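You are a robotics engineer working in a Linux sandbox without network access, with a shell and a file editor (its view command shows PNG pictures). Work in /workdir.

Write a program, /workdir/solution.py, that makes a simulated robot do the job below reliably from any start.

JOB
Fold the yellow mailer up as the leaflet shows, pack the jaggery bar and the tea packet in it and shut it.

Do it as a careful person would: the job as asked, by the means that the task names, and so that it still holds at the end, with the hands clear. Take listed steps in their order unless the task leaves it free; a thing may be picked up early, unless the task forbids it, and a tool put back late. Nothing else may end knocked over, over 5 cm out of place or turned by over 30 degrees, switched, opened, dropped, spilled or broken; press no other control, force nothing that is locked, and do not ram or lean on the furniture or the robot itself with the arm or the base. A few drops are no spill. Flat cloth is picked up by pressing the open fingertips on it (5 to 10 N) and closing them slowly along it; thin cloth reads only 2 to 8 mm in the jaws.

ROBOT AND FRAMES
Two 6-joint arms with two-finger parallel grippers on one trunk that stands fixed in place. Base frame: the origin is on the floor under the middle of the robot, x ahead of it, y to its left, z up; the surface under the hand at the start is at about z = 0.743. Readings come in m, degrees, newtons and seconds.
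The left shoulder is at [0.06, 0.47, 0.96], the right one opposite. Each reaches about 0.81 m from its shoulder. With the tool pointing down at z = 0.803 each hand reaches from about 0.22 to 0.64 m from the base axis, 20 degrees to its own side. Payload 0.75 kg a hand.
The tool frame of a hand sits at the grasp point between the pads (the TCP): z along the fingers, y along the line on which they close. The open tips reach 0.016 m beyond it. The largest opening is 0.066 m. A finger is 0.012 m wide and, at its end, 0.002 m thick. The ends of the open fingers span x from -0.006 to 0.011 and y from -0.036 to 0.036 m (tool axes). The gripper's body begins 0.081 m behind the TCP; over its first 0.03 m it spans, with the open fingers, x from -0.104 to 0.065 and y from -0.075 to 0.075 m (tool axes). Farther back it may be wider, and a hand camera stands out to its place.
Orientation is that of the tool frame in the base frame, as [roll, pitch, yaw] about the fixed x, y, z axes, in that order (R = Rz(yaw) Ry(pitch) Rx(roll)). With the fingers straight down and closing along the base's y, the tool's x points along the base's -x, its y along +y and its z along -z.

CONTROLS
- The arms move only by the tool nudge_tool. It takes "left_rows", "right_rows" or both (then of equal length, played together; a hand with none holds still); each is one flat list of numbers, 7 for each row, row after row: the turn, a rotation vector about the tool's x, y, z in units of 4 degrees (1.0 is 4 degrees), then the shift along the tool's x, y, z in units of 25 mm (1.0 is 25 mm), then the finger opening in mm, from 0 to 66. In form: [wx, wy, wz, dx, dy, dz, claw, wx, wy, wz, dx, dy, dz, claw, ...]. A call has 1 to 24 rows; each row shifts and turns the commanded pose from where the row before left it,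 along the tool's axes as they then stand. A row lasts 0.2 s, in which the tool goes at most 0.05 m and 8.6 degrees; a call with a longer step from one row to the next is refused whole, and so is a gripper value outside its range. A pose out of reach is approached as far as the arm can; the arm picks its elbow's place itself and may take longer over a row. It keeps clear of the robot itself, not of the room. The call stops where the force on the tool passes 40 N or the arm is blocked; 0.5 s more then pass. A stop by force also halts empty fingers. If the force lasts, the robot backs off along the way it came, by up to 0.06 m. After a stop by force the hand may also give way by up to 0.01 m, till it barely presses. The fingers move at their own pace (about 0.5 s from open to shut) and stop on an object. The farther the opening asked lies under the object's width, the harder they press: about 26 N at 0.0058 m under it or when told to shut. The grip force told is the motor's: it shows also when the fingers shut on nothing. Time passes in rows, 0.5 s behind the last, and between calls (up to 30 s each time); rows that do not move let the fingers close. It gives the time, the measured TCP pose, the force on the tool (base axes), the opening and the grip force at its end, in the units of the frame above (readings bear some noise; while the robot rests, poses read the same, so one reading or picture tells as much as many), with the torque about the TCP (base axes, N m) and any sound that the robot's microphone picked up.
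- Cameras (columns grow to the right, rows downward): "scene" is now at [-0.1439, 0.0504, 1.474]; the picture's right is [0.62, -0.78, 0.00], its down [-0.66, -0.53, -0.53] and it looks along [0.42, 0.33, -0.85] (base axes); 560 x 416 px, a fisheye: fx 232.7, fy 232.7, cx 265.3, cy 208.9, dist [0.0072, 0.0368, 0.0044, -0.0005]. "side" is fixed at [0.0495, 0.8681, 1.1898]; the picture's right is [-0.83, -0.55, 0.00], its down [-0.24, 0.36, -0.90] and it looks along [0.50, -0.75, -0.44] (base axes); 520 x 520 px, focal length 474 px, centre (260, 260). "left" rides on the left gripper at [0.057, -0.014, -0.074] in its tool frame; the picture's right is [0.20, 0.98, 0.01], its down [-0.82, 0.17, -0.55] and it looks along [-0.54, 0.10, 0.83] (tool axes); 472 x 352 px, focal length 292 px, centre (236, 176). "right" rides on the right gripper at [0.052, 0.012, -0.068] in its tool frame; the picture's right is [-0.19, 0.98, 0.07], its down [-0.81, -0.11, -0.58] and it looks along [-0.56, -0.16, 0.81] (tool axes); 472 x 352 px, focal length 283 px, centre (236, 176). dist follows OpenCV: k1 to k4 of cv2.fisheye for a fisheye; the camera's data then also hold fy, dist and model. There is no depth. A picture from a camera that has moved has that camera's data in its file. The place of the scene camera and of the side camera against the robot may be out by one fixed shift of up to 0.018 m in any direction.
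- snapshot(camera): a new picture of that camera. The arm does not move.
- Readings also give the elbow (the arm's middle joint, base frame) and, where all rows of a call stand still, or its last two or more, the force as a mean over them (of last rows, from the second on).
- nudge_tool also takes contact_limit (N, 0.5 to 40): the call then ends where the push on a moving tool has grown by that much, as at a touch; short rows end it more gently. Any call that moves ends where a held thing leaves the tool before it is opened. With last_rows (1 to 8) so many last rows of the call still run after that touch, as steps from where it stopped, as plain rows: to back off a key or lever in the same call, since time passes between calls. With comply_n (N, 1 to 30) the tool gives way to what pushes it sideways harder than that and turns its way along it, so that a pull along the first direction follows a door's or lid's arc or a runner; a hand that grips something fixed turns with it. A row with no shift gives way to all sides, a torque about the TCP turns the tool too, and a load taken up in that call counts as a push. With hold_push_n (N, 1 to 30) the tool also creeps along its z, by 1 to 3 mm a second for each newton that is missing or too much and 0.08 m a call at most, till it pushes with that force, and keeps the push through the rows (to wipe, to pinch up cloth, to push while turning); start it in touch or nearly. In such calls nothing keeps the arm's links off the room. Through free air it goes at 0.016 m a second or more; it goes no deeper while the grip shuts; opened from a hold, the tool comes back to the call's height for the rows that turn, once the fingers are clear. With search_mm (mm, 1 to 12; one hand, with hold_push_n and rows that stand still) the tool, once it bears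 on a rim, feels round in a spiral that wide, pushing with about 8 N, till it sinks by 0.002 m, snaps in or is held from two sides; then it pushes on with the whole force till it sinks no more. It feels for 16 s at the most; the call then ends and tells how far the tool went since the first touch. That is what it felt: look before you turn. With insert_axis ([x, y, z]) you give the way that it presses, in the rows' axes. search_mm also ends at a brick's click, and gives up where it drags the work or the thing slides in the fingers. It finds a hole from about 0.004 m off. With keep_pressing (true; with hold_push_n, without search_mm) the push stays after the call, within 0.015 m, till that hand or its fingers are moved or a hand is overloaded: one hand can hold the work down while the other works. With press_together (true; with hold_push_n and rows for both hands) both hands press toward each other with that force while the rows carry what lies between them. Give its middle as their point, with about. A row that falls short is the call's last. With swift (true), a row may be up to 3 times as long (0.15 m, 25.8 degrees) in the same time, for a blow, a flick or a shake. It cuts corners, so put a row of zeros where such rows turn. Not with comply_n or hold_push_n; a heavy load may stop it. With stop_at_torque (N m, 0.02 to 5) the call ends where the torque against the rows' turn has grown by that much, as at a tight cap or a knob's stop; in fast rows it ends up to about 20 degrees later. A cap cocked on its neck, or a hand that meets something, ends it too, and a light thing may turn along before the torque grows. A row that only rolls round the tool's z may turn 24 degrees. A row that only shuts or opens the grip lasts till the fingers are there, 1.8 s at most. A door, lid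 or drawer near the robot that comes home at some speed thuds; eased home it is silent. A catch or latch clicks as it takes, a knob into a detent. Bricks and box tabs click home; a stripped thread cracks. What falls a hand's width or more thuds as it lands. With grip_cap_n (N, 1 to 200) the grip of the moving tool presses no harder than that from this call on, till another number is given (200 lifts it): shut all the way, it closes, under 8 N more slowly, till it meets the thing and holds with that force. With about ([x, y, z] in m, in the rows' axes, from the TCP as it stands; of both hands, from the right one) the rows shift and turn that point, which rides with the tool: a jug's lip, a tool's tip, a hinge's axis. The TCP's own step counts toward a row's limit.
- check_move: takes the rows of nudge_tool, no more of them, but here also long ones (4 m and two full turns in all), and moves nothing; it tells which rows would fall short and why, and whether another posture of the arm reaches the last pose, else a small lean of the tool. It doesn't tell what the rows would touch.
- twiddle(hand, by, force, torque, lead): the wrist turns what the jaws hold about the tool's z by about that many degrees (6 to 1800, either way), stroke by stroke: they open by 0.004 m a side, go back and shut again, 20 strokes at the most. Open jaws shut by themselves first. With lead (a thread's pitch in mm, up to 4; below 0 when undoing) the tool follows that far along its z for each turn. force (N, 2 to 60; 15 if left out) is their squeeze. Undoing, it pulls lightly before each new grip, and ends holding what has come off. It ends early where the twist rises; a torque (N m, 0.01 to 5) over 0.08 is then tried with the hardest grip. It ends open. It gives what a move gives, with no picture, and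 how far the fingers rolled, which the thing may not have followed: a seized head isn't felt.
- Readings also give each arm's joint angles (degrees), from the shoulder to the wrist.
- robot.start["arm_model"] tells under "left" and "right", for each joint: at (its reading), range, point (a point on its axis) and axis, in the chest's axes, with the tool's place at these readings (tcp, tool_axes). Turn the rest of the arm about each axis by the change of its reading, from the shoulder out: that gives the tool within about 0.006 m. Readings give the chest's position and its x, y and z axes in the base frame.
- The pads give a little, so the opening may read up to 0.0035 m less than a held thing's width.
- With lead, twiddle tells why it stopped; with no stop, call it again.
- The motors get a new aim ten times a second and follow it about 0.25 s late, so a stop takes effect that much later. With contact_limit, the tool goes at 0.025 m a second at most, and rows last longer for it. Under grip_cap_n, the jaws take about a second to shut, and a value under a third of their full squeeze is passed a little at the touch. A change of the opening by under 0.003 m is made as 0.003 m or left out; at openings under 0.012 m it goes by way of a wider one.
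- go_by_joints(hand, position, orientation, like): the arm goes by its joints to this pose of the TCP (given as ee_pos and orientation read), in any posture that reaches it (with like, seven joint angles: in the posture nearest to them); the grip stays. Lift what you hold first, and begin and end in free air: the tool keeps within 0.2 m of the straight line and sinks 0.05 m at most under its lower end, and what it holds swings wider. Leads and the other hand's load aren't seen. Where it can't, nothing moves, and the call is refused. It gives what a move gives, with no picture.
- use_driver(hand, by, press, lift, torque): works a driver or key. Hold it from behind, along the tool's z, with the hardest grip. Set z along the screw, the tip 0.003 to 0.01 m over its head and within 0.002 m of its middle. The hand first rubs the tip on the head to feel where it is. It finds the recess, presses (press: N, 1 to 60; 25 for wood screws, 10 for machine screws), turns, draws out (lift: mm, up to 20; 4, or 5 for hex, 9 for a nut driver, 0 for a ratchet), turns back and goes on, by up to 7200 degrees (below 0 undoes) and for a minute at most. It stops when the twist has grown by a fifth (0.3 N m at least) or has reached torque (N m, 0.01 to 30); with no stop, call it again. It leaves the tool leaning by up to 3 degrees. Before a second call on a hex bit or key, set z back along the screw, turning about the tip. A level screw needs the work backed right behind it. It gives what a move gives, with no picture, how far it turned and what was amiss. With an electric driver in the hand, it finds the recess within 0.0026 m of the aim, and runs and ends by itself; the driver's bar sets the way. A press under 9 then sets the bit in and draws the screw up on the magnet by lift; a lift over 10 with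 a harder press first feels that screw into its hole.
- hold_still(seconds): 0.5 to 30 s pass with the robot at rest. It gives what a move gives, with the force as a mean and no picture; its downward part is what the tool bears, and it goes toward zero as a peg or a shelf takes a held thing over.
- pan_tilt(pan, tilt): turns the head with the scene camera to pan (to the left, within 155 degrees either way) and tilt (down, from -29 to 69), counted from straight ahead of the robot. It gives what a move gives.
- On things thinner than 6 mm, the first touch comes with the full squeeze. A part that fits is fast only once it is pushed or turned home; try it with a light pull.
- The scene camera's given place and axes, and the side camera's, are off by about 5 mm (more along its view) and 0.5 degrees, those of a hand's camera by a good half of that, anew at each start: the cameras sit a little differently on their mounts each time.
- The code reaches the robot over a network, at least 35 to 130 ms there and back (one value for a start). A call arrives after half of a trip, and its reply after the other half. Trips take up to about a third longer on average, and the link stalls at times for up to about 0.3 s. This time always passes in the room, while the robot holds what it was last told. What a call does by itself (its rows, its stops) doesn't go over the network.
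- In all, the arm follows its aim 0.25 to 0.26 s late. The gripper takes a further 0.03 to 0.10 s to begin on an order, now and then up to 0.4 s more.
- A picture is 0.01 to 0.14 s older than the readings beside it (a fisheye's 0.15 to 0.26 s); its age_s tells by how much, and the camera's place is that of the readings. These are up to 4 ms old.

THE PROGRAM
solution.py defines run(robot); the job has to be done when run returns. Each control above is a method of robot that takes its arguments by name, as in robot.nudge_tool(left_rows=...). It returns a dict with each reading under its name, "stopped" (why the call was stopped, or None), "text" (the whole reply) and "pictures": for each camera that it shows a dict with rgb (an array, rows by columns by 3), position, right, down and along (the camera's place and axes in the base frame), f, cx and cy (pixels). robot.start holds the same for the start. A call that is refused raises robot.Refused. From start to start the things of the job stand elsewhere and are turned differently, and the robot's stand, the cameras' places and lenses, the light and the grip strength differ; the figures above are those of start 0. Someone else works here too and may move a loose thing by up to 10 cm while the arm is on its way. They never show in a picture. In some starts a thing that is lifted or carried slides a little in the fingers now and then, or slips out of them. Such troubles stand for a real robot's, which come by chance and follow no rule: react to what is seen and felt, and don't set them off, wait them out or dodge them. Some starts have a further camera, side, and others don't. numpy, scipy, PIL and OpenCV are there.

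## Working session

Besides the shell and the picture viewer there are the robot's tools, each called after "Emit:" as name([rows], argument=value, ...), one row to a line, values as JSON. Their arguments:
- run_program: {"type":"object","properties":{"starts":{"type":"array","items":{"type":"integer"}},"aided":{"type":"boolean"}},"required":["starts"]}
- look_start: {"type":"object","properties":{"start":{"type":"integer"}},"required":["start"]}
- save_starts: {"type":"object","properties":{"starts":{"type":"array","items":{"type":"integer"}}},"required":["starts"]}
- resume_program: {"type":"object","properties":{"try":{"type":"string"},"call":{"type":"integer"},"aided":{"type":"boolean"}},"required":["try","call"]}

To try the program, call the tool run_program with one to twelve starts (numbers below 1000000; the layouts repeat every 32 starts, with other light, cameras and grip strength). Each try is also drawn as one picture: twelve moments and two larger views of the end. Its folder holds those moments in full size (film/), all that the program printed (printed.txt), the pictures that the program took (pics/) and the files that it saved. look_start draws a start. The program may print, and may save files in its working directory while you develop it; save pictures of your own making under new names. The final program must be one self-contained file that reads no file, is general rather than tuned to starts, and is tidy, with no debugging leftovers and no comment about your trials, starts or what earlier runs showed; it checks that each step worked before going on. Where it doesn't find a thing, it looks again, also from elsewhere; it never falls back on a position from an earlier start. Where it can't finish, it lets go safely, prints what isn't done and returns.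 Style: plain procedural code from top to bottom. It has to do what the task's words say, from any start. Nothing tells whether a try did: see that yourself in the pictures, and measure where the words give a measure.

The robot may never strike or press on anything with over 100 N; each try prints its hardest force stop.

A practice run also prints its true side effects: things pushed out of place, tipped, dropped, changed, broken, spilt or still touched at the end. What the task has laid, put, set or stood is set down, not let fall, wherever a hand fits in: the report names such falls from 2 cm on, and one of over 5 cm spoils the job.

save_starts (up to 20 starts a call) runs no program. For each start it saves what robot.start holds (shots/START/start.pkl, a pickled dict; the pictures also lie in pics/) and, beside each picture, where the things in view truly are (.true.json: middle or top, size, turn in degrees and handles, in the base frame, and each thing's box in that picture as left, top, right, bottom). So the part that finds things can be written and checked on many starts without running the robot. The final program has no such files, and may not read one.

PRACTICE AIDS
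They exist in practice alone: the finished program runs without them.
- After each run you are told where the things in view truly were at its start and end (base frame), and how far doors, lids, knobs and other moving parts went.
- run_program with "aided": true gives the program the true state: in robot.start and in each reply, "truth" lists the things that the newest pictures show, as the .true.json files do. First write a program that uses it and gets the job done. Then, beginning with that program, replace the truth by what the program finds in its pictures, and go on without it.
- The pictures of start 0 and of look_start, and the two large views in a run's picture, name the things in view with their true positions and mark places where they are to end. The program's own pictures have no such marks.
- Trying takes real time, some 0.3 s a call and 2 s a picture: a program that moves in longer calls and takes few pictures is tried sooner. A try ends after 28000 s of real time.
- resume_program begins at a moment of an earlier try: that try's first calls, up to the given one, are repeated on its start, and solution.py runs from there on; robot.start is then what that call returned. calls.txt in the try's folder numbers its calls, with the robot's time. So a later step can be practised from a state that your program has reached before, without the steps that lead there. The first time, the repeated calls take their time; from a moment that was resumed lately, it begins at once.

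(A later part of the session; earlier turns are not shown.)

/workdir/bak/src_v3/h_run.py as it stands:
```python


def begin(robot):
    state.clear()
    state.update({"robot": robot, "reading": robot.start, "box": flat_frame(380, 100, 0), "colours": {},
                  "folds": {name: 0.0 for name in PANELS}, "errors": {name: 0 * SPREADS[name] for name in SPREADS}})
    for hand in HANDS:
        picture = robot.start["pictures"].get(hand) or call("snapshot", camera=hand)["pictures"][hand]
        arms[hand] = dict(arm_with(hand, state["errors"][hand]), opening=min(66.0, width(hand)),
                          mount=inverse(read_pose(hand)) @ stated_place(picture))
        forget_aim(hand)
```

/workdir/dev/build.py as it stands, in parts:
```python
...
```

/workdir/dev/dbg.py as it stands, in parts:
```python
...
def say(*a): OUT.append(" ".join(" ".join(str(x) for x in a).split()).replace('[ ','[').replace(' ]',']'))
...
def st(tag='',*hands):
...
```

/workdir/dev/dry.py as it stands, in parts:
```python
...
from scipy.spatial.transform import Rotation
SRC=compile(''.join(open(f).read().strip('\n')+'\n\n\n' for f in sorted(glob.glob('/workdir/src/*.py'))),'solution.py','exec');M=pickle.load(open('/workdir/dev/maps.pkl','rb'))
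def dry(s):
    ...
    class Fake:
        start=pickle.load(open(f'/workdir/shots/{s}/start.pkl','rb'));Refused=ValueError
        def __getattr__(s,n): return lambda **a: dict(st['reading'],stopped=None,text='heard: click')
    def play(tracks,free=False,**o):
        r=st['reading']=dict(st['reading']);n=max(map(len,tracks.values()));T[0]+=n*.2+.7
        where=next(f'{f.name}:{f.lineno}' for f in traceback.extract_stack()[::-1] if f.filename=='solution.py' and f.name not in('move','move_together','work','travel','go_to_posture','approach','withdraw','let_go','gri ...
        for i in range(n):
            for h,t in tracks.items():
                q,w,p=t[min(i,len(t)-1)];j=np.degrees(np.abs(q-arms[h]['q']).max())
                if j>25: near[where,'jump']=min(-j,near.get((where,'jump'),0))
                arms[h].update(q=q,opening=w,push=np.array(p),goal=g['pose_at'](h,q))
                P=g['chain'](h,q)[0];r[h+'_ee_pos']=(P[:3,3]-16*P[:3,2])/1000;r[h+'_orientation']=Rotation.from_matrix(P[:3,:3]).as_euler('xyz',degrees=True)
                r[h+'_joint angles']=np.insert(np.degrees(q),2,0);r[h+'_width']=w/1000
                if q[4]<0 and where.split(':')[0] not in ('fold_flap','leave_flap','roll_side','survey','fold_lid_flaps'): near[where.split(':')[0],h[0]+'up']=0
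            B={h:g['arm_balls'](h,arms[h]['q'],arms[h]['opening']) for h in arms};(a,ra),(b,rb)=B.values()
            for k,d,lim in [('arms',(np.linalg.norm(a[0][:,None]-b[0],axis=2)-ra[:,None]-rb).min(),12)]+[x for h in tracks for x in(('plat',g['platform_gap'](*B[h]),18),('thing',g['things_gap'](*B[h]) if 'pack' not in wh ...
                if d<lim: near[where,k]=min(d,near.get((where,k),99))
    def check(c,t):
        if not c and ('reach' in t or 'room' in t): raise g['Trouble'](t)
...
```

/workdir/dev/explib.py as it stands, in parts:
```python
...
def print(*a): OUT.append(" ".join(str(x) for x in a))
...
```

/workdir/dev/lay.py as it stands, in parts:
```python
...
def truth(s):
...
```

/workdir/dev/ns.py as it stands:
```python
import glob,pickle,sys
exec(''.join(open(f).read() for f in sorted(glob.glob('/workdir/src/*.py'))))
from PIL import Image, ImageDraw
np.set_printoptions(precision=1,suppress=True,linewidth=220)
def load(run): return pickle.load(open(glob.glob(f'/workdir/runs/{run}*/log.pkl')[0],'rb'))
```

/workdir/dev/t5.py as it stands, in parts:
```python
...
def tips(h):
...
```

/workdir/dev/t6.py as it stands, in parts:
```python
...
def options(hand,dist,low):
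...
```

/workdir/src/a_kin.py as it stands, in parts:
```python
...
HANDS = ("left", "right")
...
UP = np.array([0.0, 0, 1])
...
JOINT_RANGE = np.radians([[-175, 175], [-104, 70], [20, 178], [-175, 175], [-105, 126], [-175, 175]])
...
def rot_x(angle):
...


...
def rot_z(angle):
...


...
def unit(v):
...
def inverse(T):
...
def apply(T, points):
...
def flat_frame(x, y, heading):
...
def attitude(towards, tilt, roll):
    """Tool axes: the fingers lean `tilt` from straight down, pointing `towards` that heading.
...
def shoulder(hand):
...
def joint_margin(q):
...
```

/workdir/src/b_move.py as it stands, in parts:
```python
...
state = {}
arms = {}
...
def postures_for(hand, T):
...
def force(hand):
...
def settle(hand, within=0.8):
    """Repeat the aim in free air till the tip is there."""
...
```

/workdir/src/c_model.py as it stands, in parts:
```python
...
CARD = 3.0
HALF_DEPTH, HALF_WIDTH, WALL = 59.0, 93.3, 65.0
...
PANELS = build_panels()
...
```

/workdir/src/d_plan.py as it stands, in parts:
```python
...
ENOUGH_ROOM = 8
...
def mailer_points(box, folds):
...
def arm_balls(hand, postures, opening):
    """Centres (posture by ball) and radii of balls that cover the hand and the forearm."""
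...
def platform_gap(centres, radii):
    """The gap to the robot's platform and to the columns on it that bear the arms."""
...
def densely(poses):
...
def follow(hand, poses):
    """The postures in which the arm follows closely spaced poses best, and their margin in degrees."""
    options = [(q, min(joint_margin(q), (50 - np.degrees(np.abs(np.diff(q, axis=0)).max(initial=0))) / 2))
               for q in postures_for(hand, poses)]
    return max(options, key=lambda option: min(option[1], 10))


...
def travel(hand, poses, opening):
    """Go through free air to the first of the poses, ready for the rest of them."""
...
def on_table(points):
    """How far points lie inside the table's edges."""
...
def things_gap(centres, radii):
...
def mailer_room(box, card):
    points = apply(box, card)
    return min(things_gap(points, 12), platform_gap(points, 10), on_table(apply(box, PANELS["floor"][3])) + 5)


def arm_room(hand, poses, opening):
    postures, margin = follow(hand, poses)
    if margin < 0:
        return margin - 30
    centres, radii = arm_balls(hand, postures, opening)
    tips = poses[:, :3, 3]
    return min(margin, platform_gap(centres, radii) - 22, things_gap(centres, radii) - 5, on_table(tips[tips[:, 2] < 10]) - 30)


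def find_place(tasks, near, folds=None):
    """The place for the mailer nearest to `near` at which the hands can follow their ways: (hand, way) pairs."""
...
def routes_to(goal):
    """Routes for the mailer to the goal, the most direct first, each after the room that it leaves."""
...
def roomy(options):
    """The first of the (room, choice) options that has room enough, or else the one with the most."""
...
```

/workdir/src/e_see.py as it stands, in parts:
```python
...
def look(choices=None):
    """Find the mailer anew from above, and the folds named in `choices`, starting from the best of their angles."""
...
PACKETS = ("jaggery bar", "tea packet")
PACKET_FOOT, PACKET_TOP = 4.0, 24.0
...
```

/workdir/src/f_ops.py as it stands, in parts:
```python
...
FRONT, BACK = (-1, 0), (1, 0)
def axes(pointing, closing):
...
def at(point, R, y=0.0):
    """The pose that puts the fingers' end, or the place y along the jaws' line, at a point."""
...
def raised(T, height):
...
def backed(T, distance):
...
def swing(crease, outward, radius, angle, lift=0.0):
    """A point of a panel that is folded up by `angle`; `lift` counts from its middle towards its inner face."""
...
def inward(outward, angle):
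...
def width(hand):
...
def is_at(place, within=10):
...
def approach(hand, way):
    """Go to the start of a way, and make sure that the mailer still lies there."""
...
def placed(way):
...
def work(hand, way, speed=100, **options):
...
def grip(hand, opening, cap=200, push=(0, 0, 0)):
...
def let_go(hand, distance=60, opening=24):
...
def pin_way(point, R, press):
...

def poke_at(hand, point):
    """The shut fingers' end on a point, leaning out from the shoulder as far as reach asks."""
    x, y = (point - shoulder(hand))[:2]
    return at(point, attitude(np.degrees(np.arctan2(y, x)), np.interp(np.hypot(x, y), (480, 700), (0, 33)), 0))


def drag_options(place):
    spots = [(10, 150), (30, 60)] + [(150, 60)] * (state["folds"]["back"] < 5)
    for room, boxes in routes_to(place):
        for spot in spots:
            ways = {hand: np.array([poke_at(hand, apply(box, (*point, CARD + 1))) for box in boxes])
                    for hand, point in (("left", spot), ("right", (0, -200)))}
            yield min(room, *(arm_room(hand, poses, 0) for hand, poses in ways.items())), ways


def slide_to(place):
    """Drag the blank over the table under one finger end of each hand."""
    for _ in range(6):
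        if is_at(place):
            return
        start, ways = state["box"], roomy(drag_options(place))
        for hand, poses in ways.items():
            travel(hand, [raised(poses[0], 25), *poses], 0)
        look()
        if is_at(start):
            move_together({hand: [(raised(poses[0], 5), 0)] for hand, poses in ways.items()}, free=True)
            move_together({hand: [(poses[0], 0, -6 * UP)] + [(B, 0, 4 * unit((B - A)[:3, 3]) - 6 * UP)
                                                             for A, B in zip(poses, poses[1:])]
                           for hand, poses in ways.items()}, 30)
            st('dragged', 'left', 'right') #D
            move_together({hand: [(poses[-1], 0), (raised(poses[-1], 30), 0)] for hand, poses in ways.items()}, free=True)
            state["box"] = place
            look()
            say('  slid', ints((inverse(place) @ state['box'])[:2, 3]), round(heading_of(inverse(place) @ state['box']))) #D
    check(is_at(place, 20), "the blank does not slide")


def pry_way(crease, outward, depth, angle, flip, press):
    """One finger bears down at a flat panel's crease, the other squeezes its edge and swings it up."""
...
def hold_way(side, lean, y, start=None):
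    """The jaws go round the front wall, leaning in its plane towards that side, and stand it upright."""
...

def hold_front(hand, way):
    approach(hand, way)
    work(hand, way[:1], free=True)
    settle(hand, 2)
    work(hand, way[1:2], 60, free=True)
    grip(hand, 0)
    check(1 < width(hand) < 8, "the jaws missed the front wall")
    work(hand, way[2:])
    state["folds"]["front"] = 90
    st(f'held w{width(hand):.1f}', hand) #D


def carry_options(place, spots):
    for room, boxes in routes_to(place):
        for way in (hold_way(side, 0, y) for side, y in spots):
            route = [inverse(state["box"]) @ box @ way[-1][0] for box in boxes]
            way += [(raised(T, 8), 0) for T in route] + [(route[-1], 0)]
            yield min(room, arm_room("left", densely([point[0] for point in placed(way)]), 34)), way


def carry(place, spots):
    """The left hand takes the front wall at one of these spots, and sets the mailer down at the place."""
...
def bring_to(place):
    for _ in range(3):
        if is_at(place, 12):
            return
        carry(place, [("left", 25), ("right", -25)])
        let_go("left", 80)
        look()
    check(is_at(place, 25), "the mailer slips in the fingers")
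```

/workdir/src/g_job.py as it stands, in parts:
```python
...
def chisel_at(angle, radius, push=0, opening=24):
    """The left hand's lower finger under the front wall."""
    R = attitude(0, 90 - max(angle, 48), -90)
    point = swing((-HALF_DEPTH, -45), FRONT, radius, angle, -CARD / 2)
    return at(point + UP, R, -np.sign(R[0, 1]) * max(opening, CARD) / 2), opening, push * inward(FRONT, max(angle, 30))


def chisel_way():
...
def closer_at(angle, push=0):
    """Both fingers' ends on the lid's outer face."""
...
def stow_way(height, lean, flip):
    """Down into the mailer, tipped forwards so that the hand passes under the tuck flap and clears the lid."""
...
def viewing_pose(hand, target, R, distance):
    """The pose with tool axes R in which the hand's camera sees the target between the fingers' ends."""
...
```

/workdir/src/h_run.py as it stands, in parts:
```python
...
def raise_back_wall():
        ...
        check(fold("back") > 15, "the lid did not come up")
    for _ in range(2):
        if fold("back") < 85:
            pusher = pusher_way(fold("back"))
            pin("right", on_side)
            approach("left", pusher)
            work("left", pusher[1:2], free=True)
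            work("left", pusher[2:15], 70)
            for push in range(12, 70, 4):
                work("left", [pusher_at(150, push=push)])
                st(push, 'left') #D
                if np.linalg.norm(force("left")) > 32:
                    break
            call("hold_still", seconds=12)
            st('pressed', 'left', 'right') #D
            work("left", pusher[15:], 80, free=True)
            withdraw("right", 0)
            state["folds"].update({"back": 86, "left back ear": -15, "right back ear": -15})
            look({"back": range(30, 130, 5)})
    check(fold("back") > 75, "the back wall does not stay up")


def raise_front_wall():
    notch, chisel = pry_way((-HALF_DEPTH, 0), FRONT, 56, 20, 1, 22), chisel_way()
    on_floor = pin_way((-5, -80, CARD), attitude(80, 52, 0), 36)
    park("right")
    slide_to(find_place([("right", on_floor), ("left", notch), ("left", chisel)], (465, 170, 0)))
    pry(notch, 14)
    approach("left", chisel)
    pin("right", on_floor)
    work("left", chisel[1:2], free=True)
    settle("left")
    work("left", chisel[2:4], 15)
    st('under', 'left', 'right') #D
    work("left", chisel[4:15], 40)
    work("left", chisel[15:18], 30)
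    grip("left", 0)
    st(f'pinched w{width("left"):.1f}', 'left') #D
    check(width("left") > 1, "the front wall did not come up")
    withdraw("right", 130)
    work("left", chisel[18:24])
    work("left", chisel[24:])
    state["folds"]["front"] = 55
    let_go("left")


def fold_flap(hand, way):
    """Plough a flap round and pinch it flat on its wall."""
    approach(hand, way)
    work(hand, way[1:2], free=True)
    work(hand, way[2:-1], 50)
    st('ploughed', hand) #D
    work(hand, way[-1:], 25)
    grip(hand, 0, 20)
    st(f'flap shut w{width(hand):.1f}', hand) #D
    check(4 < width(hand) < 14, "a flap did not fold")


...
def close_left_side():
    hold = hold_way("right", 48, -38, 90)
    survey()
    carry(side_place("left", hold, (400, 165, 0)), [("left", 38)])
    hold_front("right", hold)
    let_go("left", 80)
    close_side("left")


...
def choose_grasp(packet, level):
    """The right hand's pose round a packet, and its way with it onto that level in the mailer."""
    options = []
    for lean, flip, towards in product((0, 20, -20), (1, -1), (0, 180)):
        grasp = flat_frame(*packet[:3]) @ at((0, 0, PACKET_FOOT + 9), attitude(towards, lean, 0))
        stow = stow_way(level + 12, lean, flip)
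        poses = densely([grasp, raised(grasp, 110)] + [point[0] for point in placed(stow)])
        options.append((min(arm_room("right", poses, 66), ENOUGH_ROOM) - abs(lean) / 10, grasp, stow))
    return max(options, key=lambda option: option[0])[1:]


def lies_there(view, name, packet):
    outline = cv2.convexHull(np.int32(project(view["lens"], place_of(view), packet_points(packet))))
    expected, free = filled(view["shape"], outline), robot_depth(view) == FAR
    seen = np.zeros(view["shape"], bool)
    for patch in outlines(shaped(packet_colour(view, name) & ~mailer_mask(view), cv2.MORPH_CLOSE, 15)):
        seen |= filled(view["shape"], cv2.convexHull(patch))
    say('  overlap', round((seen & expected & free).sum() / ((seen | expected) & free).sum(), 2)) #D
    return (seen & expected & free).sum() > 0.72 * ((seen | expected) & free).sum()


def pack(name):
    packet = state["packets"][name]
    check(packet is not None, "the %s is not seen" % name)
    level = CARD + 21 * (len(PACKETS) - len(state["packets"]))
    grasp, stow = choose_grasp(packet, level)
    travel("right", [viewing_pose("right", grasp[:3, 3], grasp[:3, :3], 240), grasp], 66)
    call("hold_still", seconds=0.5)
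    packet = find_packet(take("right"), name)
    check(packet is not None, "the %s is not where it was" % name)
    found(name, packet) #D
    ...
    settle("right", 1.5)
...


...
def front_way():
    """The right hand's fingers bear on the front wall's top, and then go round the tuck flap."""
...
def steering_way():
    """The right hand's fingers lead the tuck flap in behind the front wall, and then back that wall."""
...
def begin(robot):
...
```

```bash
cd /workdir; python3 - <<'E'
s=open('src/f_ops.py').read()
old=s[s.index("def poke_at"):s.index("def slide_to")]
new='''def poke_at(hand, point):
    """The shut fingers' end on a point, leaning out from the shoulder to reach far and to keep off a standing lid."""
    x, y = (point - shoulder(hand))[:2]
    tilt = max(np.interp(np.hypot(x, y), (480, 700, 780), (0, 33, 52)), 26 * (state["folds"]["back"] > 15))
    return at(point, attitude(np.degrees(np.arctan2(y, x)), tilt, 0))


def drag_options(place):
    lefts = [(-20, 195), (-90, 115)] if state["folds"]["back"] > 15 else [(10, 150), (30, 60), (150, 60)]
    for room, boxes in routes_to(place):
        for right, left in product([(-10, -200), (-90, -120)], lefts):
            ways = {hand: np.array([poke_at(hand, apply(box, (*point, CARD + 1))) for box in boxes])
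                    for hand, point in (("left", left), ("right", right))}
            yield min(room, *(arm_room(hand, poses, 0) for hand, poses in ways.items())), ways


'''
s=s.replace(old,new)
s=s.replace("[(poses[0], 0, -6 * UP)] + [(B, 0, 4 * unit((B - A)[:3, 3]) - 6 * UP)","[(poses[0], 0, -9 * UP)] + [(B, 0, 7 * unit((B - A)[:3, 3]) - 9 * UP)")
s=s.replace('''        for way in (hold_way(side, 0, y) for side, y in spots):
            route = [inverse(state["box"]) @ box @ way[-1][0] for box in boxes]
            way += [(raised(T, 8), 0) for T in route] + [(route[-1], 0)]
            yield min(room, arm_room("left", densely([point[0] for point in placed(way)]), 34)), way
''','''        for way in (hold_way(*spot) for spot in spots):
            route = [inverse(state["box"]) @ box @ way[-1][0] for box in boxes]
            way += [(raised(T, 8), 0) for T in route] + [(route[-1], 0)]
            poses = [point[0] for point in placed(way)]
            yield min(room, arm_room("left", densely(poses + [raised(backed(poses[-1], 80), 10)]), 34)), way
''')
s=s.replace('''carry(place, [("left", 25), ("right", -25)])''','''carry(place, [("left", 0, 25), ("right", 0, -25), ("left", 20, 25), ("right", -20, 25)])''')
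open('src/f_ops.py','w').write(s)
s=open('src/h_run.py').read()
s=s.replace('[("left", 38)]','[("left", 0, 38)]').replace('force("left")) > 32','force("left")) > 25').replace("range(12, 70, 4)","range(12, 50, 3)")
s=s.replace('''                st(push, 'left') #D\n''','').replace("st('pressed', 'left', 'right')","st(f'pressed {push}', 'left')")
s=s.replace("pin_way((-5, -80, CARD), attitude(80, 52, 0), 36)","pin_way((-5, -80, CARD), attitude(66, 55, 0), 36)")
open('src/h_run.py','w').write(s)
s=open('dev/dry.py').read()
s=s.replace("    def check(c,t):","""        if any(f.name in('go_to_posture','slide_to') for f in traceback.extract_stack()) and not any(arms[h]['push'].any() for h in tracks) and len(tracks)==1:
            for h in tracks:
                c,r=B[h];d=(g['cKDTree'](g['mailer_points'](st['box'],st['folds'])).query(c[0])[0]-r).min()
                if d<12: near[where,'card']=min(d,near.get((where,'card'),99))
    def check(c,t):""")
open('dev/dry.py','w').write(s)
E
cat > dev/d.sh <<'E'
#!/bin/sh
cd /workdir/dev; export OMP_NUM_THREADS=1 OPENBLAS_NUM_THREADS=1; timeout 570 python3 dry.py "$@" | sed -E -e 's/\[(370 170|465 170|400 165)\] 0\/([89]|1[0-9])//g; s/\[385 55\] 175\/8//; s/\[380 150\] -5\/12//; s/\[360 50\] 90\/8//g; s/ +/ /g'
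E
chmod +x dev/d.sh; dev/d.sh 0 1 8 9 10 15 24 28 31
```

```text
0: |1 [340 185] 0/8 tight 2 |2 [450 245] 0/-1 |3 [385 195] -14/8 |4 [385 130] 175/6 |5 |6 [360 65] 97/-7 !! Trouble("a pose is out of the right arm's reach")pack_goods:1626 pack:1591 travel:517 t567 cpu20
 slide_to lup 0; raise_front_wall:1447 arms 11; raise_front_wall:1448 arms 11
1: |1 |2 |3 |4 |5 |6 |7 t629 cpu3
 slide_to lup 0; raise_front_wall:1447 arms 11; raise_front_wall:1448 arms 11
8: |1 [325 245] 7/4 |2 [465 230] -21/-6 tight -32 !! Trouble("a pose is out of the left arm's reach")raise_front_wall:1433 slide_to:1080 travel:517 t113 cpu8
9: |1 [310 200] 0/6 |2 [465 230] -21/2 tight -33 !! Trouble("a pose is out of the left arm's reach")raise_front_wall:1433 slide_to:1080 travel:517 t114 cpu9
10: |1 [430 140] 21/4 tight -11 |2 [480 185] -7/9 |3 [400 210] 0/10 |4 [415 70] -178/8 |5 |6 |7 t637 cpu8
 slide_to:1083 plat 16; slide_to:1084 plat 12; slide_to lup 0; raise_front_wall:1447 arms 11; raise_front_wall:1448 arms 11
15: |1 |2 |3 |4 |5 |6 [375 35] 90/10 |7 [375 35] 90/10 t625 cpu3
 slide_to lup 0; raise_front_wall:1447 arms 11; raise_front_wall:1448 arms 11
24: |1 tight 3 |2 |3 |4 |5 |6 [375 35] 90/10 |7 [375 35] 90/10 t630 cpu4
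 slide_to lup 0; raise_front_wall:1447 arms 11; raise_front_wall:1448 arms 11
28: |1 tight 7 |2 [465 200] -14/8 tight 4 |3 [385 180] 0/9 |4 |5 |6 [360 50] 55/9 !! Trouble("a pose is out of the right arm's reach")pack_goods:1626 pack:1591 travel:517 t559 cpu4
 slide_to lup 0; raise_front_wall:1447 arms 11; raise_front_wall:1448 arms 11
31: |1 [370 170] 14/12 tight -16 |2 |3 |4 |5 |6 |7 t631 cpu4
 slide_to:1083 plat 10; slide_to:1084 plat 6; slide_to lup 0; raise_front_wall:1447 arms 11; raise_front_wall:1448 arms 11
```

```bash
cd /workdir; python3 - <<'E'
s=open('src/f_ops.py').read()
old=s[s.index("def poke_at"):s.index("def slide_to")]
new='''def poke_at(hand, point):
    """The shut fingers' end on a point, leaning out from the shoulder as far as reach asks."""
    x, y = (point - shoulder(hand))[:2]
    tilt = np.interp(np.hypot(x, y), (480, 700, 780), (0, 33, 52))
    return at(point, attitude(np.degrees(np.arctan2(y, x)), tilt, 0))


def drag_options(place):
    pairs = [pair for pair in product([(10, 150), (30, 60), (150, 60), (90, 130)], [(10, -200), (90, -125), (-90, -125)])
             if np.linalg.norm(np.subtract(*pair)) > 250]
    for room, boxes in routes_to(place):
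        for pair in pairs:
            ways = {hand: np.array([poke_at(hand, apply(box, (*point, CARD + 1))) for box in boxes])
                    for hand, point in zip(HANDS, pair)}
            yield min(room, *(arm_room(hand, poses, 0) for hand, poses in ways.items())), ways


'''
s=s.replace(old,new)
old=s[s.index("def hold_front"):]
new='''def back_hold_way():
    """The left hand's jaws go round the back wall from the side, over its ear."""
    def on_wall(angle):
        return at(swing((HALF_DEPTH, 72), BACK, 44, angle), axes(attitude(-90, 68, 0)[:, 2], -inward(BACK, angle)))

    T = on_wall(state["folds"]["back"])
    return [(backed(T, 95), 66), (T, 66), (T, 0), (on_wall(92), 0)]


def hold_wall(hand, way):
    approach(hand, way)
    work(hand, way[:1], free=True)
    settle(hand, 2)
    work(hand, way[1:2], 60, free=True)
    grip(hand, 0)
    check(1 < width(hand) < 8, "the jaws missed the wall")
    work(hand, way[2:])
    st(f'held w{width(hand):.1f}', hand) #D


def carry_options(place, holds):
    for room, boxes in routes_to(place):
        for hold in holds:
            route = [inverse(state["box"]) @ box @ hold[-1][0] for box in boxes]
            way = hold + [(raised(T, 8), 0) for T in route] + [(route[-1], 0)]
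            poses = [point[0] for point in placed(way)]
            yield min(room, arm_room("left", densely(poses + [raised(backed(poses[-1], 90), 10)]), 34)), way


def carry(place, holds):
    """The left hand takes a wall in one of these ways, and sets the mailer down at the place."""
    hold_wall("left", roomy(carry_options(place, holds)))
    state["box"] = place


def bring_to(place, hold=None):
    front_holds = [hold_way(*spot) for spot in (("left", 0, 25), ("right", 0, -25), ("left", 20, 25), ("right", -20, 25))]
    for _ in range(3):
        if is_at(place, 12):
            return
        carry(place, [hold] if hold else front_holds)
        let_go("left", 90, 66 if hold else 24)
        look()
    check(is_at(place, 25), "the mailer slips in the fingers")

'''
s=s.replace(old,new)
open('src/f_ops.py','w').write(s)
s=open('src/h_run.py').read()
s=s.replace("hold_front(","hold_wall(")
s=s.replace('''[("left", 0, 38)])
''','''[hold_way("left", 0, 38)])
    state["folds"]["front"] = 90
''')
s=s.replace('''    slide_to(find_place([("right", on_floor), ("left", notch), ("left", chisel)], (465, 170, 0)))''','''    bring_to(find_place([("right", on_floor), ("left", notch), ("left", chisel)], (465, 170, 0)), back_hold_way())''')
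open('src/h_run.py','w').write(s)
E
python3 -c "
import sys;sys.path.insert(0,'dev')
from ns import *
print(attitude(-90,68,0).round(2), inward(BACK,90).round(2))"
dev/d.sh 0 1 8 9 10 24 28 31
```

```text
[[-0.   1.   0. ]
 [ 0.4  0.  -0.9]
 [-0.9  0.  -0.4]] [-1.  0.  0.]
0: |1 [340 185] 0/8 tight 2 |2 [450 245] 0/-1 |3 [385 195] -14/8 |4 [385 130] 175/6 |5 |6 [360 65] 97/-7 !! Trouble("a pose is out of the right arm's reach")pack_goods:1637 pack:1602 travel:517 t568 cpu19
 raise_front_wall:1457 arms 11; raise_front_wall:1458 arms 11
1: |1 |2 |3 |4 |5 |6 |7 t631 cpu3
 raise_front_wall:1457 arms 11; raise_front_wall:1458 arms 11
8: |1 [325 245] 7/4 |2 [465 230] -21/-6 tight -31 !! Trouble("a pose is out of the left arm's reach")raise_front_wall:1443 bring_to:1190 let_go:1041 t123 cpu8
9: |1 [310 200] 0/6 |2 [465 230] -21/2 tight -31 !! Trouble("a pose is out of the left arm's reach")raise_front_wall:1443 bring_to:1190 let_go:1041 t124 cpu8
10: |1 [430 140] 21/4 tight 8 |2 [480 185] -7/9 |3 [400 210] 0/10 |4 [415 70] -178/8 |5 |6 |7 t638 cpu8
 raise_front_wall:1457 arms 11; raise_front_wall:1458 arms 11
24: |1 tight -17 |2 |3 |4 |5 |6 [375 35] 90/10 |7 [375 35] 90/10 t630 cpu4
 raise_front_wall:1457 arms 11; raise_front_wall:1458 arms 11
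28: |1 tight 7 |2 [465 200] -14/8 |3 [385 180] 0/9 |4 |5 |6 [360 50] 55/9 !! Trouble("a pose is out of the right arm's reach")pack_goods:1637 pack:1602 travel:517 t561 cpu4
 raise_front_wall:1457 arms 11; raise_front_wall:1458 arms 11
31: |1 [370 170] 14/12 tight 5 |2 |3 |4 |5 |6 |7 t639 cpu4
 hold_wall lup 0; bring_to lup 0; pry lup 0; raise_front_wall:1457 arms 11; raise_front_wall:1458 arms 11
```

```bash
cd /workdir/dev; cat > why.py <<'E'
from ns import *
import types
M=pickle.load(open('maps.pkl','rb'))
def setup(s,**folds):
    begin(types.SimpleNamespace(start=pickle.load(open(f'/workdir/shots/{s}/start.pkl','rb'))));state.update(M[s]);state['folds'].update({k.replace('_',' '):v for k,v in folds.items()})
def parts(hand,poses,opening=66):
    q,m=follow(hand,poses);c,r=arm_balls(hand,q,opening);t=poses[:,:3,3]
    lo=np.degrees(q-JOINT_RANGE[:,0]);hi=np.degrees(JOINT_RANGE[:,1]-q);a=np.minimum(lo,hi);i,j=np.unravel_index(a.argmin(),a.shape)
    return f'{hand[0]}(m{m:.0f} q{j+1}@{i}={np.degrees(q[i,j]):.0f} pl{platform_gap(c,r)-22:.0f} th{min(things_gap(c,r)-5,99):.0f} tb{min(on_table(t[t[:,2]<10])-30,99):.0f})'
def why(tasks,*places):
    for p in places:
        b=flat_frame(*p);P=apply(b,mailer_points(np.eye(4),state['folds']))
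        print(p,f'card th{min(things_gap(P,12),99):.0f} pl{platform_gap(P,10):.0f} tb{on_table(apply(b,PANELS["floor"][3]))+5:.0f}',*[parts(h,b@densely([x[0] for x in w]),max(x[1] for x in w)) for h,w in tasks])
def plot(ss):
    import matplotlib;matplotlib.use('Agg')
E
python3 - <<'E'
from why import *
for s in (8,9):
    setup(s,back=90);print(s,state['packets'])
    notch, chisel = pry_way((-HALF_DEPTH, 0), FRONT, 56, 20, 1, 22), chisel_way()
    on_floor = pin_way((-5, -80, CARD), attitude(66, 55, 0), 36)
    why([("right", on_floor), ("left", notch), ("left", chisel)],(465,230,-21),(465,245,-10),(450,260,0),(435,275,0),(435,290,10),(420,300,0))
E
```

```text
8 {'jaggery bar': array([ 404.4, -106.8,  102.6,  107.2,   56.1]), 'tea packet': array([471.3, -55.4, 127.5, 108.4,  54.1])}
(465, 230, -21) card th-10 pl136 tb105 r(m3 q2@2=67 pl85 th47 tb70) l(m22 q2@25=40 pl114 th99 tb70) l(m5 q2@28=40 pl2 th99 tb70)
(465, 245, -10) card th-10 pl152 tb105 r(m0 q2@2=70 pl106 th46 tb70) l(m22 q2@25=39 pl104 th99 tb70) l(m13 q2@28=40 pl9 th99 tb70)
(450, 260, 0) card th-8 pl152 tb105 r(m-3 q2@2=73 pl108 th49 tb70) l(m22 q2@25=36 pl84 th99 tb70) l(m16 q2@28=38 pl0 th99 tb70)
(435, 275, 0) card th8 pl137 tb105 r(m-5 q2@2=75 pl95 th66 tb70) l(m21 q2@25=33 pl70 th99 tb70) l(m15 q2@28=34 pl-15 th99 tb65)
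(435, 290, 10) card th23 pl122 tb105 r(m-24 q3@2=-4 pl55 th99 tb70) l(m21 q6@2=146 pl70 th99 tb70) l(m18 q2@28=34 pl-1 th99 tb70)
(420, 300, 0) card th33 pl122 tb105 r(m-20 q3@2=-0 pl42 th99 tb70) l(m21 q2@25=30 pl55 th99 tb70) l(m15 q3@0=145 pl-30 th99 tb50)
9 {'jaggery bar': array([504.2, -46.7,  92.5, 104.9,  51.6]), 'tea packet': array([426.8, -92.5,  86.4, 101.5,  51. ])}
(465, 230, -21) card th1 pl136 tb105 r(m3 q2@2=67 pl85 th68 tb70) l(m22 q2@25=40 pl114 th99 tb70) l(m5 q2@28=40 pl2 th99 tb68)
(465, 245, -10) card th-8 pl152 tb105 r(m0 q2@2=70 pl106 th61 tb70) l(m22 q2@25=39 pl104 th99 tb70) l(m13 q2@28=40 pl9 th99 tb70)
(450, 260, 0) card th-5 pl152 tb105 r(m-3 q2@2=73 pl108 th64 tb70) l(m22 q2@25=36 pl84 th99 tb70) l(m16 q2@28=38 pl0 th99 tb60)
(435, 275, 0) card th14 pl137 tb105 r(m-5 q2@2=75 pl95 th80 tb70) l(m21 q2@25=33 pl70 th99 tb70) l(m15 q2@28=34 pl-15 th99 tb47)
(435, 290, 10) card th30 pl122 tb105 r(m-24 q3@2=-4 pl55 th99 tb70) l(m21 q6@2=146 pl70 th99 tb70) l(m18 q2@28=34 pl-1 th99 tb57)
(420, 300, 0) card th43 pl122 tb105 r(m-20 q3@2=-0 pl42 th99 tb70) l(m21 q2@25=30 pl55 th99 tb70) l(m15 q3@0=145 pl-30 th99 tb35)
```

```bash
cd /workdir/dev; python3 - <<'E'
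from why import *
d=pickle.load(open('/workdir/shots/8/start.pkl','rb'))
m=d['arm_model']['right']
print({k:(v if k!='joints' else [j['range'] for j in v]) for k,v in m.items() if k not in('tcp','tool_axes')} if isinstance(m,dict) else m)
setup(8,back=90)
for y in (-80,-110):
  for hd,t in ((66,55),(66,48),(66,42),(60,45)):
    on_floor = pin_way((-5, y, CARD), attitude(hd, t, 0), 36)
    print(y,hd,t,*[np.degrees(postures_for('right',flat_frame(*p)@on_floor[-1][0])[0])[[1,2,4]].round() for p in((465,170,0),(465,245,-10),(450,260,0),(450,270,-7))])
E
```

```text
{'at': [56.75, 40.18, 0.0, 44.02, 0.0, 96.66, 56.63], 'range': [[-175.0, 175.0], [-104.0, 70.0], [0.0, 0.0], [2.0, 178.0], [-175.0, 175.0], [-105.0, 126.0], [-175.0, 175.0]], 'point': [[0.06, -0.47, -0.0481], [0.06, -0.47, 0.0], [0.06, -0.47, 0.0], [0.1911, -0.2701, 0.1908], [0.3002, -0.1037, 0.211], [0.3547, -0.0205, 0.2211], [0.3539, -0.0218, 0.1164]], 'axis': [[0.0, 0.0, 1.0], [-0.8363, 0.5483, 0.0], [0.0, 0.0, 0.0], [-0.8363, 0.5483, 0.0], [0.5455, 0.832, 0.1011], [-0.8363, 0.5483, 0.0], [-0.0082, -0.0125, -0.9999]], 'slides': [False, False, False, False, False, False, False]}
-80 66 55 [59. 71. 13.] [70. 47.  9.] [73. 39. 15.] [75. 36. 14.]
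-80 66 48 [59. 66. 14.] [72. 37. 23.] [79. 24. 30.] [84. 14. 34.]
-80 66 42 [60. 60. 21.] [81. 16. 41.] [83. -3. 44.] [83. -4. 43.]
-80 60 45 [59. 64. 13.] [76. 28. 33.] [84. -1. 39.] [84. -2. 40.]
-110 66 55 [55. 79. 16.] [63. 61.  2.] [66. 54. 10.] [66. 54.  5.]
-110 66 48 [55. 75. 13.] [64. 55. 14.] [68. 47. 19.] [68. 46. 18.]
-110 66 42 [55. 70. 18.] [66. 47. 25.] [71. 36. 32.] [72. 35. 31.]
-110 60 45 [54. 74. 10.] [65. 50. 21.] [69. 43. 23.] [70. 40. 26.]
```

```bash
cd /workdir; python3 - <<'E'
s=open('src/d_plan.py').read()
s=s.replace("return min(things_gap(points, 12), platform_gap","return min(things_gap(points, 8) / 1.5, platform_gap")
s=s.replace('''    return min(margin, platform_gap(centres, radii) - 22, things_gap(centres, radii) - 5, on_table(tips[tips[:, 2] < 10]) - 30)''','''    return min(2 * margin - 8, platform_gap(centres, radii) - 22, things_gap(centres, radii) - 5,
               on_table(tips[tips[:, 2] < 10]) - 30)''')
open('src/d_plan.py','w').write(s)
s=open('src/h_run.py').read()
s=s.replace("pin_way((-5, -80, CARD), attitude(66, 55, 0), 36)","pin_way((-5, -110, CARD), attitude(74, 54, 0), 36)")
s=s.replace('''    bring_to(find_place([("right", on_floor), ("left", notch), ("left", chisel)], (465, 170, 0)), back_hold_way())''','''    hold = back_hold_way()
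    bring_to(find_place([("right", on_side), ("left", notch), ("left", chisel), ("left", hold)], (465, 185, 0)), hold)''')
a=s.index("def raise_front_wall");b=s.index("def fold_flap")
s=s[:a]+s[a:b].replace("on_floor","on_side")+s[b:]
open('src/h_run.py','w').write(s)
s=open('src/g_job.py').read()
s=s.replace("swing((-HALF_DEPTH, -45), FRONT","swing((-HALF_DEPTH, -70), FRONT")
open('src/g_job.py','w').write(s)
E
sed -i 's/465 170/465 185/' dev/d.sh; dev/d.sh 0 1 8 9 10 24 28 31
```

```text
0: |1 [340 170] 0/7 tight 4 |2 [465 260] -14/1 |3 [385 195] -14/8 |4 [385 130] 175/4 |5 [380 150] -5/16 |6 [390 35] 97/-4 !! Trouble("a pose is out of the right arm's reach")pack_goods:1639 pack:1604 travel:517 t565 cpu19
 raise_front_wall:1458 jump -63; raise_front_wall:1459 jump -28; raise_front_wall:1460 jump -28
1: |1 |2 |3 |4 [385 55] 175/9 |5 [380 150] -5/16 |6 [360 50] 90/9 |7 [360 50] 90/9 t630 cpu3
8: |1 [310 200] 0/3 |2 [480 245] -7/-2 |3 [370 225] -14/13 |4 [385 130] 175/4 |5 [380 150] -5/16 |6 [330 65] 111/6 |7 [330 65] 111/6 t645 cpu24
 hold_wall lup 0; bring_to lup 0; pry lup 0; shut_lid lup 0
9: |1 [310 200] 0/4 |2 [465 245] -14/2 no clear path left [0, 6, 0] |3 [370 210] -14/12 |4 [385 115] 175/5 |5 [380 150] -5/16 |6 [360 50] 111/4 |7 [360 50] 111/4 t644 cpu22
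 hold_wall lup 0; bring_to lup 0; pry lup 0; raise_front_wall:1458 jump -56; raise_front_wall:1459 jump -26; raise_front_wall:1460 jump -25; shut_lid lup 0
10: |1 [370 185] 21/4 tight 8 |2 [465 200] 0/12 |3 [400 210] 0/11 |4 [415 70] -178/8 |5 [380 150] -5/16 |6 [360 50] 90/9 |7 [360 50] 90/9 t635 cpu8
 raise_back_wall lup 0; hold_wall lup 0; bring_to lup 0; pry lup 0
24: |1 tight -17 |2 |3 |4 [385 55] 175/9 |5 [380 150] -5/16 |6 [375 35] 90/12 |7 [375 35] 90/12 t629 cpu4
28: |1 tight 7 |2 [465 230] -7/7 |3 [385 180] 0/10 |4 [385 55] 175/9 |5 [380 150] -5/16 |6 [360 50] 55/9 !! Trouble("a pose is out of the right arm's reach")pack_goods:1639 pack:1604 travel:517 t556 cpu7
31: |1 [370 170] 14/13 tight 2 |2 |3 |4 [385 55] 175/9 |5 [380 150] -5/16 |6 [360 50] 90/9 |7 [360 50] 90/9 t638 cpu4
 hold_wall lup 0; bring_to lup 0; pry lup 0
```

```bash
cd /workdir; python3 - <<'E'
s=open('src/d_plan.py').read()
old=s[s.index("    options = [(q, min(joint_margin(q), (50"):s.index("    return max(options, key=lambda option: min(option[1], 10))")]
new='''    options = []
    for q in postures_for(hand, poses):
        jump, wrist_bend = np.degrees([np.abs(np.diff(q, axis=0)).max(initial=0), np.abs(q[:, 4]).min()])
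        options.append((q, min(joint_margin(q), (50 - jump) / 2, wrist_bend / 1.5)))
'''
s=s.replace(old,new)
open('src/d_plan.py','w').write(s)
s=open('src/h_run.py').read()
s=s.replace("attitude(74, 54, 0), 36","attitude(80, 52, 0), 36")
open('src/h_run.py','w').write(s)
s=open('dev/dry.py').read()
s=s.replace("near[where,'jump']=min(-j,near.get((where,'jump'),0))","near[where,h[0]+'jump']=min(-j,near.get((where,h[0]+'jump'),0))").replace("if q[4]<0 and where","if 0 and where")
open('dev/dry.py','w').write(s)
E
sed -i -E 's#175\\/8#175\\/9#; s#-5\\/12#-5\\/1.#; s#90\\/8#90\\/9#' dev/d.sh; dev/d.sh 0 1 8 9 10 24 28 31
cd dev; python3 - <<'E'
from why import *
F={k+'_'+n:v for k in HANDS for n,v in dict(outer=90,top=80,inner=100,front_ear=90,back_ear=90,wing=100).items()}
for s in (0,28):
    setup(s,back=90,front=90,lid=-24,tuck=60,**F);print(s,state['packets'],state['edges'].round(1))
    tasks = [("right", stow_way(15,0,1)), ("right", front_way() + steering_way()), ("left", [closer_at(a) for a in (-35, 0, 45, 90)])]
    why(tasks,(360,50,90),(360,80,90),(390,35,97),(330,80,110),(360,50,55),(450,50,60))
E
```

```text
0: |1 [340 170] 0/7 tight 4 |2 [465 260] -14/0 |3 [355 210] -7/8 |4 [385 130] 175/4 |5 |6 [390 35] 97/-4 !! Trouble("a pose is out of the right arm's reach")pack_goods:1641 pack:1606 travel:519 t565 cpu23
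 raise_front_wall:1461 ljump -28; raise_front_wall:1462 ljump -28
1: |1 |2 |3 [415 165] 0/9 |4 |5 |6 |7 t629 cpu3
8: |1 [310 200] 0/3 |2 [465 260] -14/-2 no clear path left [0, 7, 0] |3 [355 225] -7/7 |4 [385 130] 175/4 |5 |6 [330 65] 111/6 |7 [330 65] 111/6 t646 cpu27
 raise_front_wall:1461 ljump -28; raise_front_wall:1462 ljump -28
9: |1 [310 200] 0/4 |2 [465 245] -14/2 no clear path left [0, 6, 0] |3 [355 210] -7/8 |4 [385 115] 175/5 |5 |6 [360 50] 111/4 |7 [360 50] 111/4 t640 cpu26
 raise_front_wall:1461 ljump -26; raise_front_wall:1462 ljump -25
10: |1 [370 185] 21/4 tight 8 |2 [465 200] 0/9 |3 [400 210] 0/9 |4 [415 70] -178/8 |5 |6 |7 t634 cpu8
24: |1 tight -17 |2 |3 [415 165] 0/9 |4 |5 |6 [375 35] 90/12 |7 [375 35] 90/12 t628 cpu4
28: |1 tight 7 |2 [465 230] -7/6 |3 [385 165] -7/11 |4 |5 |6 [375 35] 48/12 !! Trouble("a pose is out of the right arm's reach")pack_goods:1641 pack:1606 travel:519 t554 cpu8
31: |1 [370 170] 14/13 tight 2 |2 |3 [415 165] 0/9 |4 |5 |6 |7 t637 cpu4
0 {'jaggery bar': array([554.7, -42.6,  64.3, 104.5,  48.1]), 'tea packet': array([472.9, -42.5,  75.6, 115.2,  57.5])} [[   0.1   -1.   488.5]
 [  -0.8   -0.6  -38.4]
 [  -1.    -0.1 -283.9]
 [  -1.    -0.  -232.5]
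 [  -0.     1.   735.8]
 [   0.4    0.9 1026.5]
 [   0.8    0.6 1173.3]
 [   1.     0.1 1024.6]
 [   1.    -0.  1021.2]
 [   0.8   -0.6  847. ]]
(360, 50, 90) card th-11 pl92 tb-16 r(m8 q2@4=62 pl65 th64 tb70) r(m18 q2@18=39 pl95 th30 tb70) l(m19 q6@0=-150 pl109 th55 tb70)
(360, 80, 90) card th2 pl92 tb-12 r(m-20 q3@4=-0 pl72 th86 tb70) r(m18 q2@18=41 pl95 th30 tb70) l(m20 q6@0=-151 pl109 th67 tb70)
(390, 35, 97) card th-11 pl115 tb19 r(m7 q2@4=63 pl93 th36 tb70) r(m20 q2@18=43 pl142 th16 tb70) l(m18 q6@0=-151 pl125 th50 tb70)
(330, 80, 110) card th28 pl47 tb-45 r(m2 q2@4=68 pl46 th99 tb70) r(m21 q2@18=47 pl113 th22 tb70) l(m9 q3@0=156 pl50 th83 tb70)
(360, 50, 55) card th-11 pl74 tb-24 r(m9 q2@4=61 pl76 th62 tb70) r(m7 q2@18=34 pl11 th66 tb70) l(m23 q2@0=47 pl116 th65 tb70)
(450, 50, 60) card th-11 pl164 tb64 r(m-27 q3@4=-7 pl102 th45 tb70) r(m6 q6@17=-165 pl107 th15 tb70) l(m10 q2@0=60 pl192 th41 tb70)
28 {'jaggery bar': array([ 550.4, -150.7,   42.6,  108.4,   52.3]), 'tea packet': array([493.5, -80.6,  11. , 106.2,  53.3])} [[  -0.3   -0.9  243. ]
 [  -0.8   -0.6 -215.8]
 [  -1.    -0.2 -251.1]
 [  -1.    -0.1 -227.7]
 [  -0.9    0.4  116.5]
 [  -0.     1.   714. ]
 [   0.8    0.6  988.5]
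 [   1.     0.   993.7]
 [   0.6   -0.8  819.4]]
(360, 50, 90) card th31 pl92 tb-11 r(m8 q2@4=62 pl65 th99 tb70) r(m18 q2@18=39 pl95 th45 tb70) l(m19 q6@0=-150 pl109 th99 tb70)
(360, 80, 90) card th54 pl92 tb9 r(m-20 q3@4=-0 pl72 th99 tb70) r(m18 q2@18=41 pl95 th50 tb70) l(m20 q6@0=-151 pl109 th99 tb70)
(390, 35, 97) card th6 pl115 tb2 r(m7 q2@4=63 pl93 th88 tb70) r(m20 q2@18=43 pl142 th20 tb70) l(m18 q6@0=-151 pl125 th85 tb70)
(330, 80, 110) card th91 pl47 tb-13 r(m2 q2@4=68 pl46 th99 tb70) r(m21 q2@18=47 pl113 th27 tb70) l(m9 q3@0=156 pl50 th99 tb70)
(360, 50, 55) card th32 pl74 tb9 r(m9 q2@4=61 pl76 th99 tb70) r(m7 q2@18=34 pl11 th89 tb70) l(m23 q2@0=47 pl116 th99 tb70)
(450, 50, 60) card th-11 pl164 tb80 r(m-27 q3@4=-7 pl102 th90 tb70) r(m6 q6@17=-165 pl107 th24 tb70) l(m10 q2@0=60 pl192 th67 tb70)
```

```bash
cd /workdir/dev; python3 - <<'E'
from lay import *
for s in range(32):
    tr=truth(s);o=[]
    for k in PACKETS:
        c=np.array(tr[k]['centre'][:2])*1000;d=c-shoulder('right')[:2];a=(tr[k]['yaw']-np.degrees(np.arctan2(d[1],d[0]))+90)%180-90
        o.append((int(np.hypot(*d)),int(a),int(np.linalg.norm(c-shoulder('left')[:2]))))
    if max(o)[0]>540: print(s,o,int(tr['parcel tray']['yaw'])%180 if 'parcel tray' in tr else '',[int(tr[k]['yaw'])%180 for k in PACKETS])
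E
```

```text
0 [(644, 23, 719), (584, 29, 667)]  [64, 75]
5 [(476, 39, 823), (550, 52, 886)]  [68, 75]
8 [(489, 57, 664), (572, 81, 656)] 128 [105, 128]
9 [(606, 50, 679), (519, 40, 669)]  [94, 87]
28 [(591, 8, 804), (584, -32, 713)]  [40, 8]
```

Emit:
save_starts(starts=[32,64,96,60,92,40,41])

```text
shots/32: start.pkl, pics/000_scene.true.json, pics/000_right.true.json, pics/000_left.true.json, pics/000_side.true.json
shots/64: start.pkl, pics/000_scene.true.json, pics/000_right.true.json, pics/000_left.true.json, pics/000_side.true.json
shots/96: start.pkl, pics/000_scene.true.json, pics/000_right.true.json, pics/000_left.true.json, pics/000_side.true.json
shots/60: start.pkl, pics/000_scene.true.json, pics/000_right.true.json, pics/000_left.true.json, pics/000_side.true.json
shots/92: start.pkl, pics/000_scene.true.json, pics/000_right.true.json, pics/000_left.true.json, pics/000_side.true.json
shots/40: start.pkl, pics/000_scene.true.json, pics/000_right.true.json, pics/000_left.true.json, pics/000_side.true.json
shots/41: start.pkl, pics/000_scene.true.json, pics/000_right.true.json, pics/000_left.true.json, pics/000_side.true.json
```

```bash
cd /workdir/dev; python3 - <<'E'
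from lay import *
for s in (0,32,64,96,28,60,92,8,40,9,41):
    tr=truth(s);o=[]
    for k in PACKETS:
        c=np.array(tr[k]['centre'][:2])*1000;d=c-shoulder('right')[:2];a=(tr[k]['yaw']-np.degrees(np.arctan2(d[1],d[0]))+90)%180-90
        o.append((*c.astype(int).tolist(),int(np.hypot(*d)),int(a)))
    m=tr['yellow mailer']
    print(s,(np.array(m['centre'][:2])*1000).astype(int),int(m['yaw']+90),o,int(tr['parcel tray']['yaw'])%180 if 'parcel tray' in tr else '',[k for k in tr if 'mailer' not in k and k not in PACKETS])
E
```

```text
0 [395 279] 9 [(553, -54, 644, 23), (472, -56, 584, 29)]  []
32 [395 279] 9 [(553, -54, 644, 23), (472, -56, 584, 29)]  []
64 [395 279] 9 [(553, -54, 644, 23), (472, -56, 584, 29)]  []
96 [395 279] 9 [(553, -54, 644, 23), (472, -56, 584, 29)] 87 ['parcel tray']
28 [326 162] 54 [(563, -158, 591, 8), (504, -89, 584, -32)]  []
60 [326 162] 54 [(563, -158, 591, 8), (504, -89, 584, -32)]  []
92 [326 162] 54 [(563, -158, 591, 8), (504, -89, 584, -32)]  []
8 [330 269] -14 [(389, -107, 489, 57), (455, -55, 572, 81)] 128 ['parcel tray']
40 [330 269] -14 [(389, -107, 489, 57), (455, -55, 572, 81)] 128 ['parcel tray']
9 [402 292] -6 [(497, -50, 606, 50), (420, -95, 519, 40)]  []
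41 [402 292] -6 [(497, -50, 606, 50), (420, -95, 519, 40)] 124 ['parcel tray']
```

```bash
cd /workdir; python3 - <<'E'
s=open('src/h_run.py').read()
old=s[s.index("    for lean, flip, towards in product((0, 20, -20)"):s.index("def lies_there")]
new='''    for lean, tip, flip, towards in product((0, 18, -20, -35), (0, 10), (1, -1), (0, 180)):
        R = rot_z(np.radians(towards)) @ rot_x(np.radians(-flip * tip)) @ attitude(0, lean, 0)
        grasp, stow = flat_frame(*packet[:3]) @ at((0, 0, PACKET_FOOT + 9), R), stow_way(level + 12, lean, flip)
        poses = densely([grasp, raised(grasp, 110)] + [point[0] for point in placed(stow)])
        options.append((min(arm_room("right", poses, 66, False), ENOUGH_ROOM) - abs(lean) / 10 - tip / 4, grasp, stow))
    say('  grasp', np.argmax([o[0] for o in options]), round(max(o[0] for o in options))) #D
    return max(options, key=lambda option: option[0])[1:]


'''
s=s.replace(old,new)
s=s.replace('''[viewing_pose("right", grasp[:3, 3], grasp[:3, :3], 240), grasp], 66)''','''[viewing_pose("right", middle, poke_at("right", middle)[:3, :3], 240)], 66)''')
s=s.replace('''    grasp, stow = choose_grasp(packet, level)
    travel("right", [viewing''','''    middle = np.array([*packet[:2], PACKET_TOP])
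    travel("right", [viewing''')
s=s.replace("min(arm_room(\"right\", poses, 66, False), ENOUGH_ROOM)","min(2 * follow(\"right\", poses)[1], 14)")
open('src/h_run.py','w').write(s)
E
dev/d.sh 0 5 8 9 28 | grep -o '|6.*'; python3 dev/build.py 'MAXFAIL=1' 056_start5 137
```

```text
|6 [390 35] 97/-4 grasp 10 -42 !! Trouble("a pose is out of the right arm's reach")pack_goods:1642 pack:1620 move:317 t548 cpu23
|6 grasp 0 14 grasp 0 14 |7 t629 cpu3
|6 [330 65] 111/6 grasp 0 14 grasp 0 14 |7 [330 65] 111/6 t647 cpu26
|6 [360 50] 111/4 grasp 10 12 grasp 0 14 |7 [360 50] 111/4 t642 cpu26
|6 [375 35] 48/12 grasp 8 12 grasp 1 14 |7 [375 35] 48/12 t628 cpu8
```

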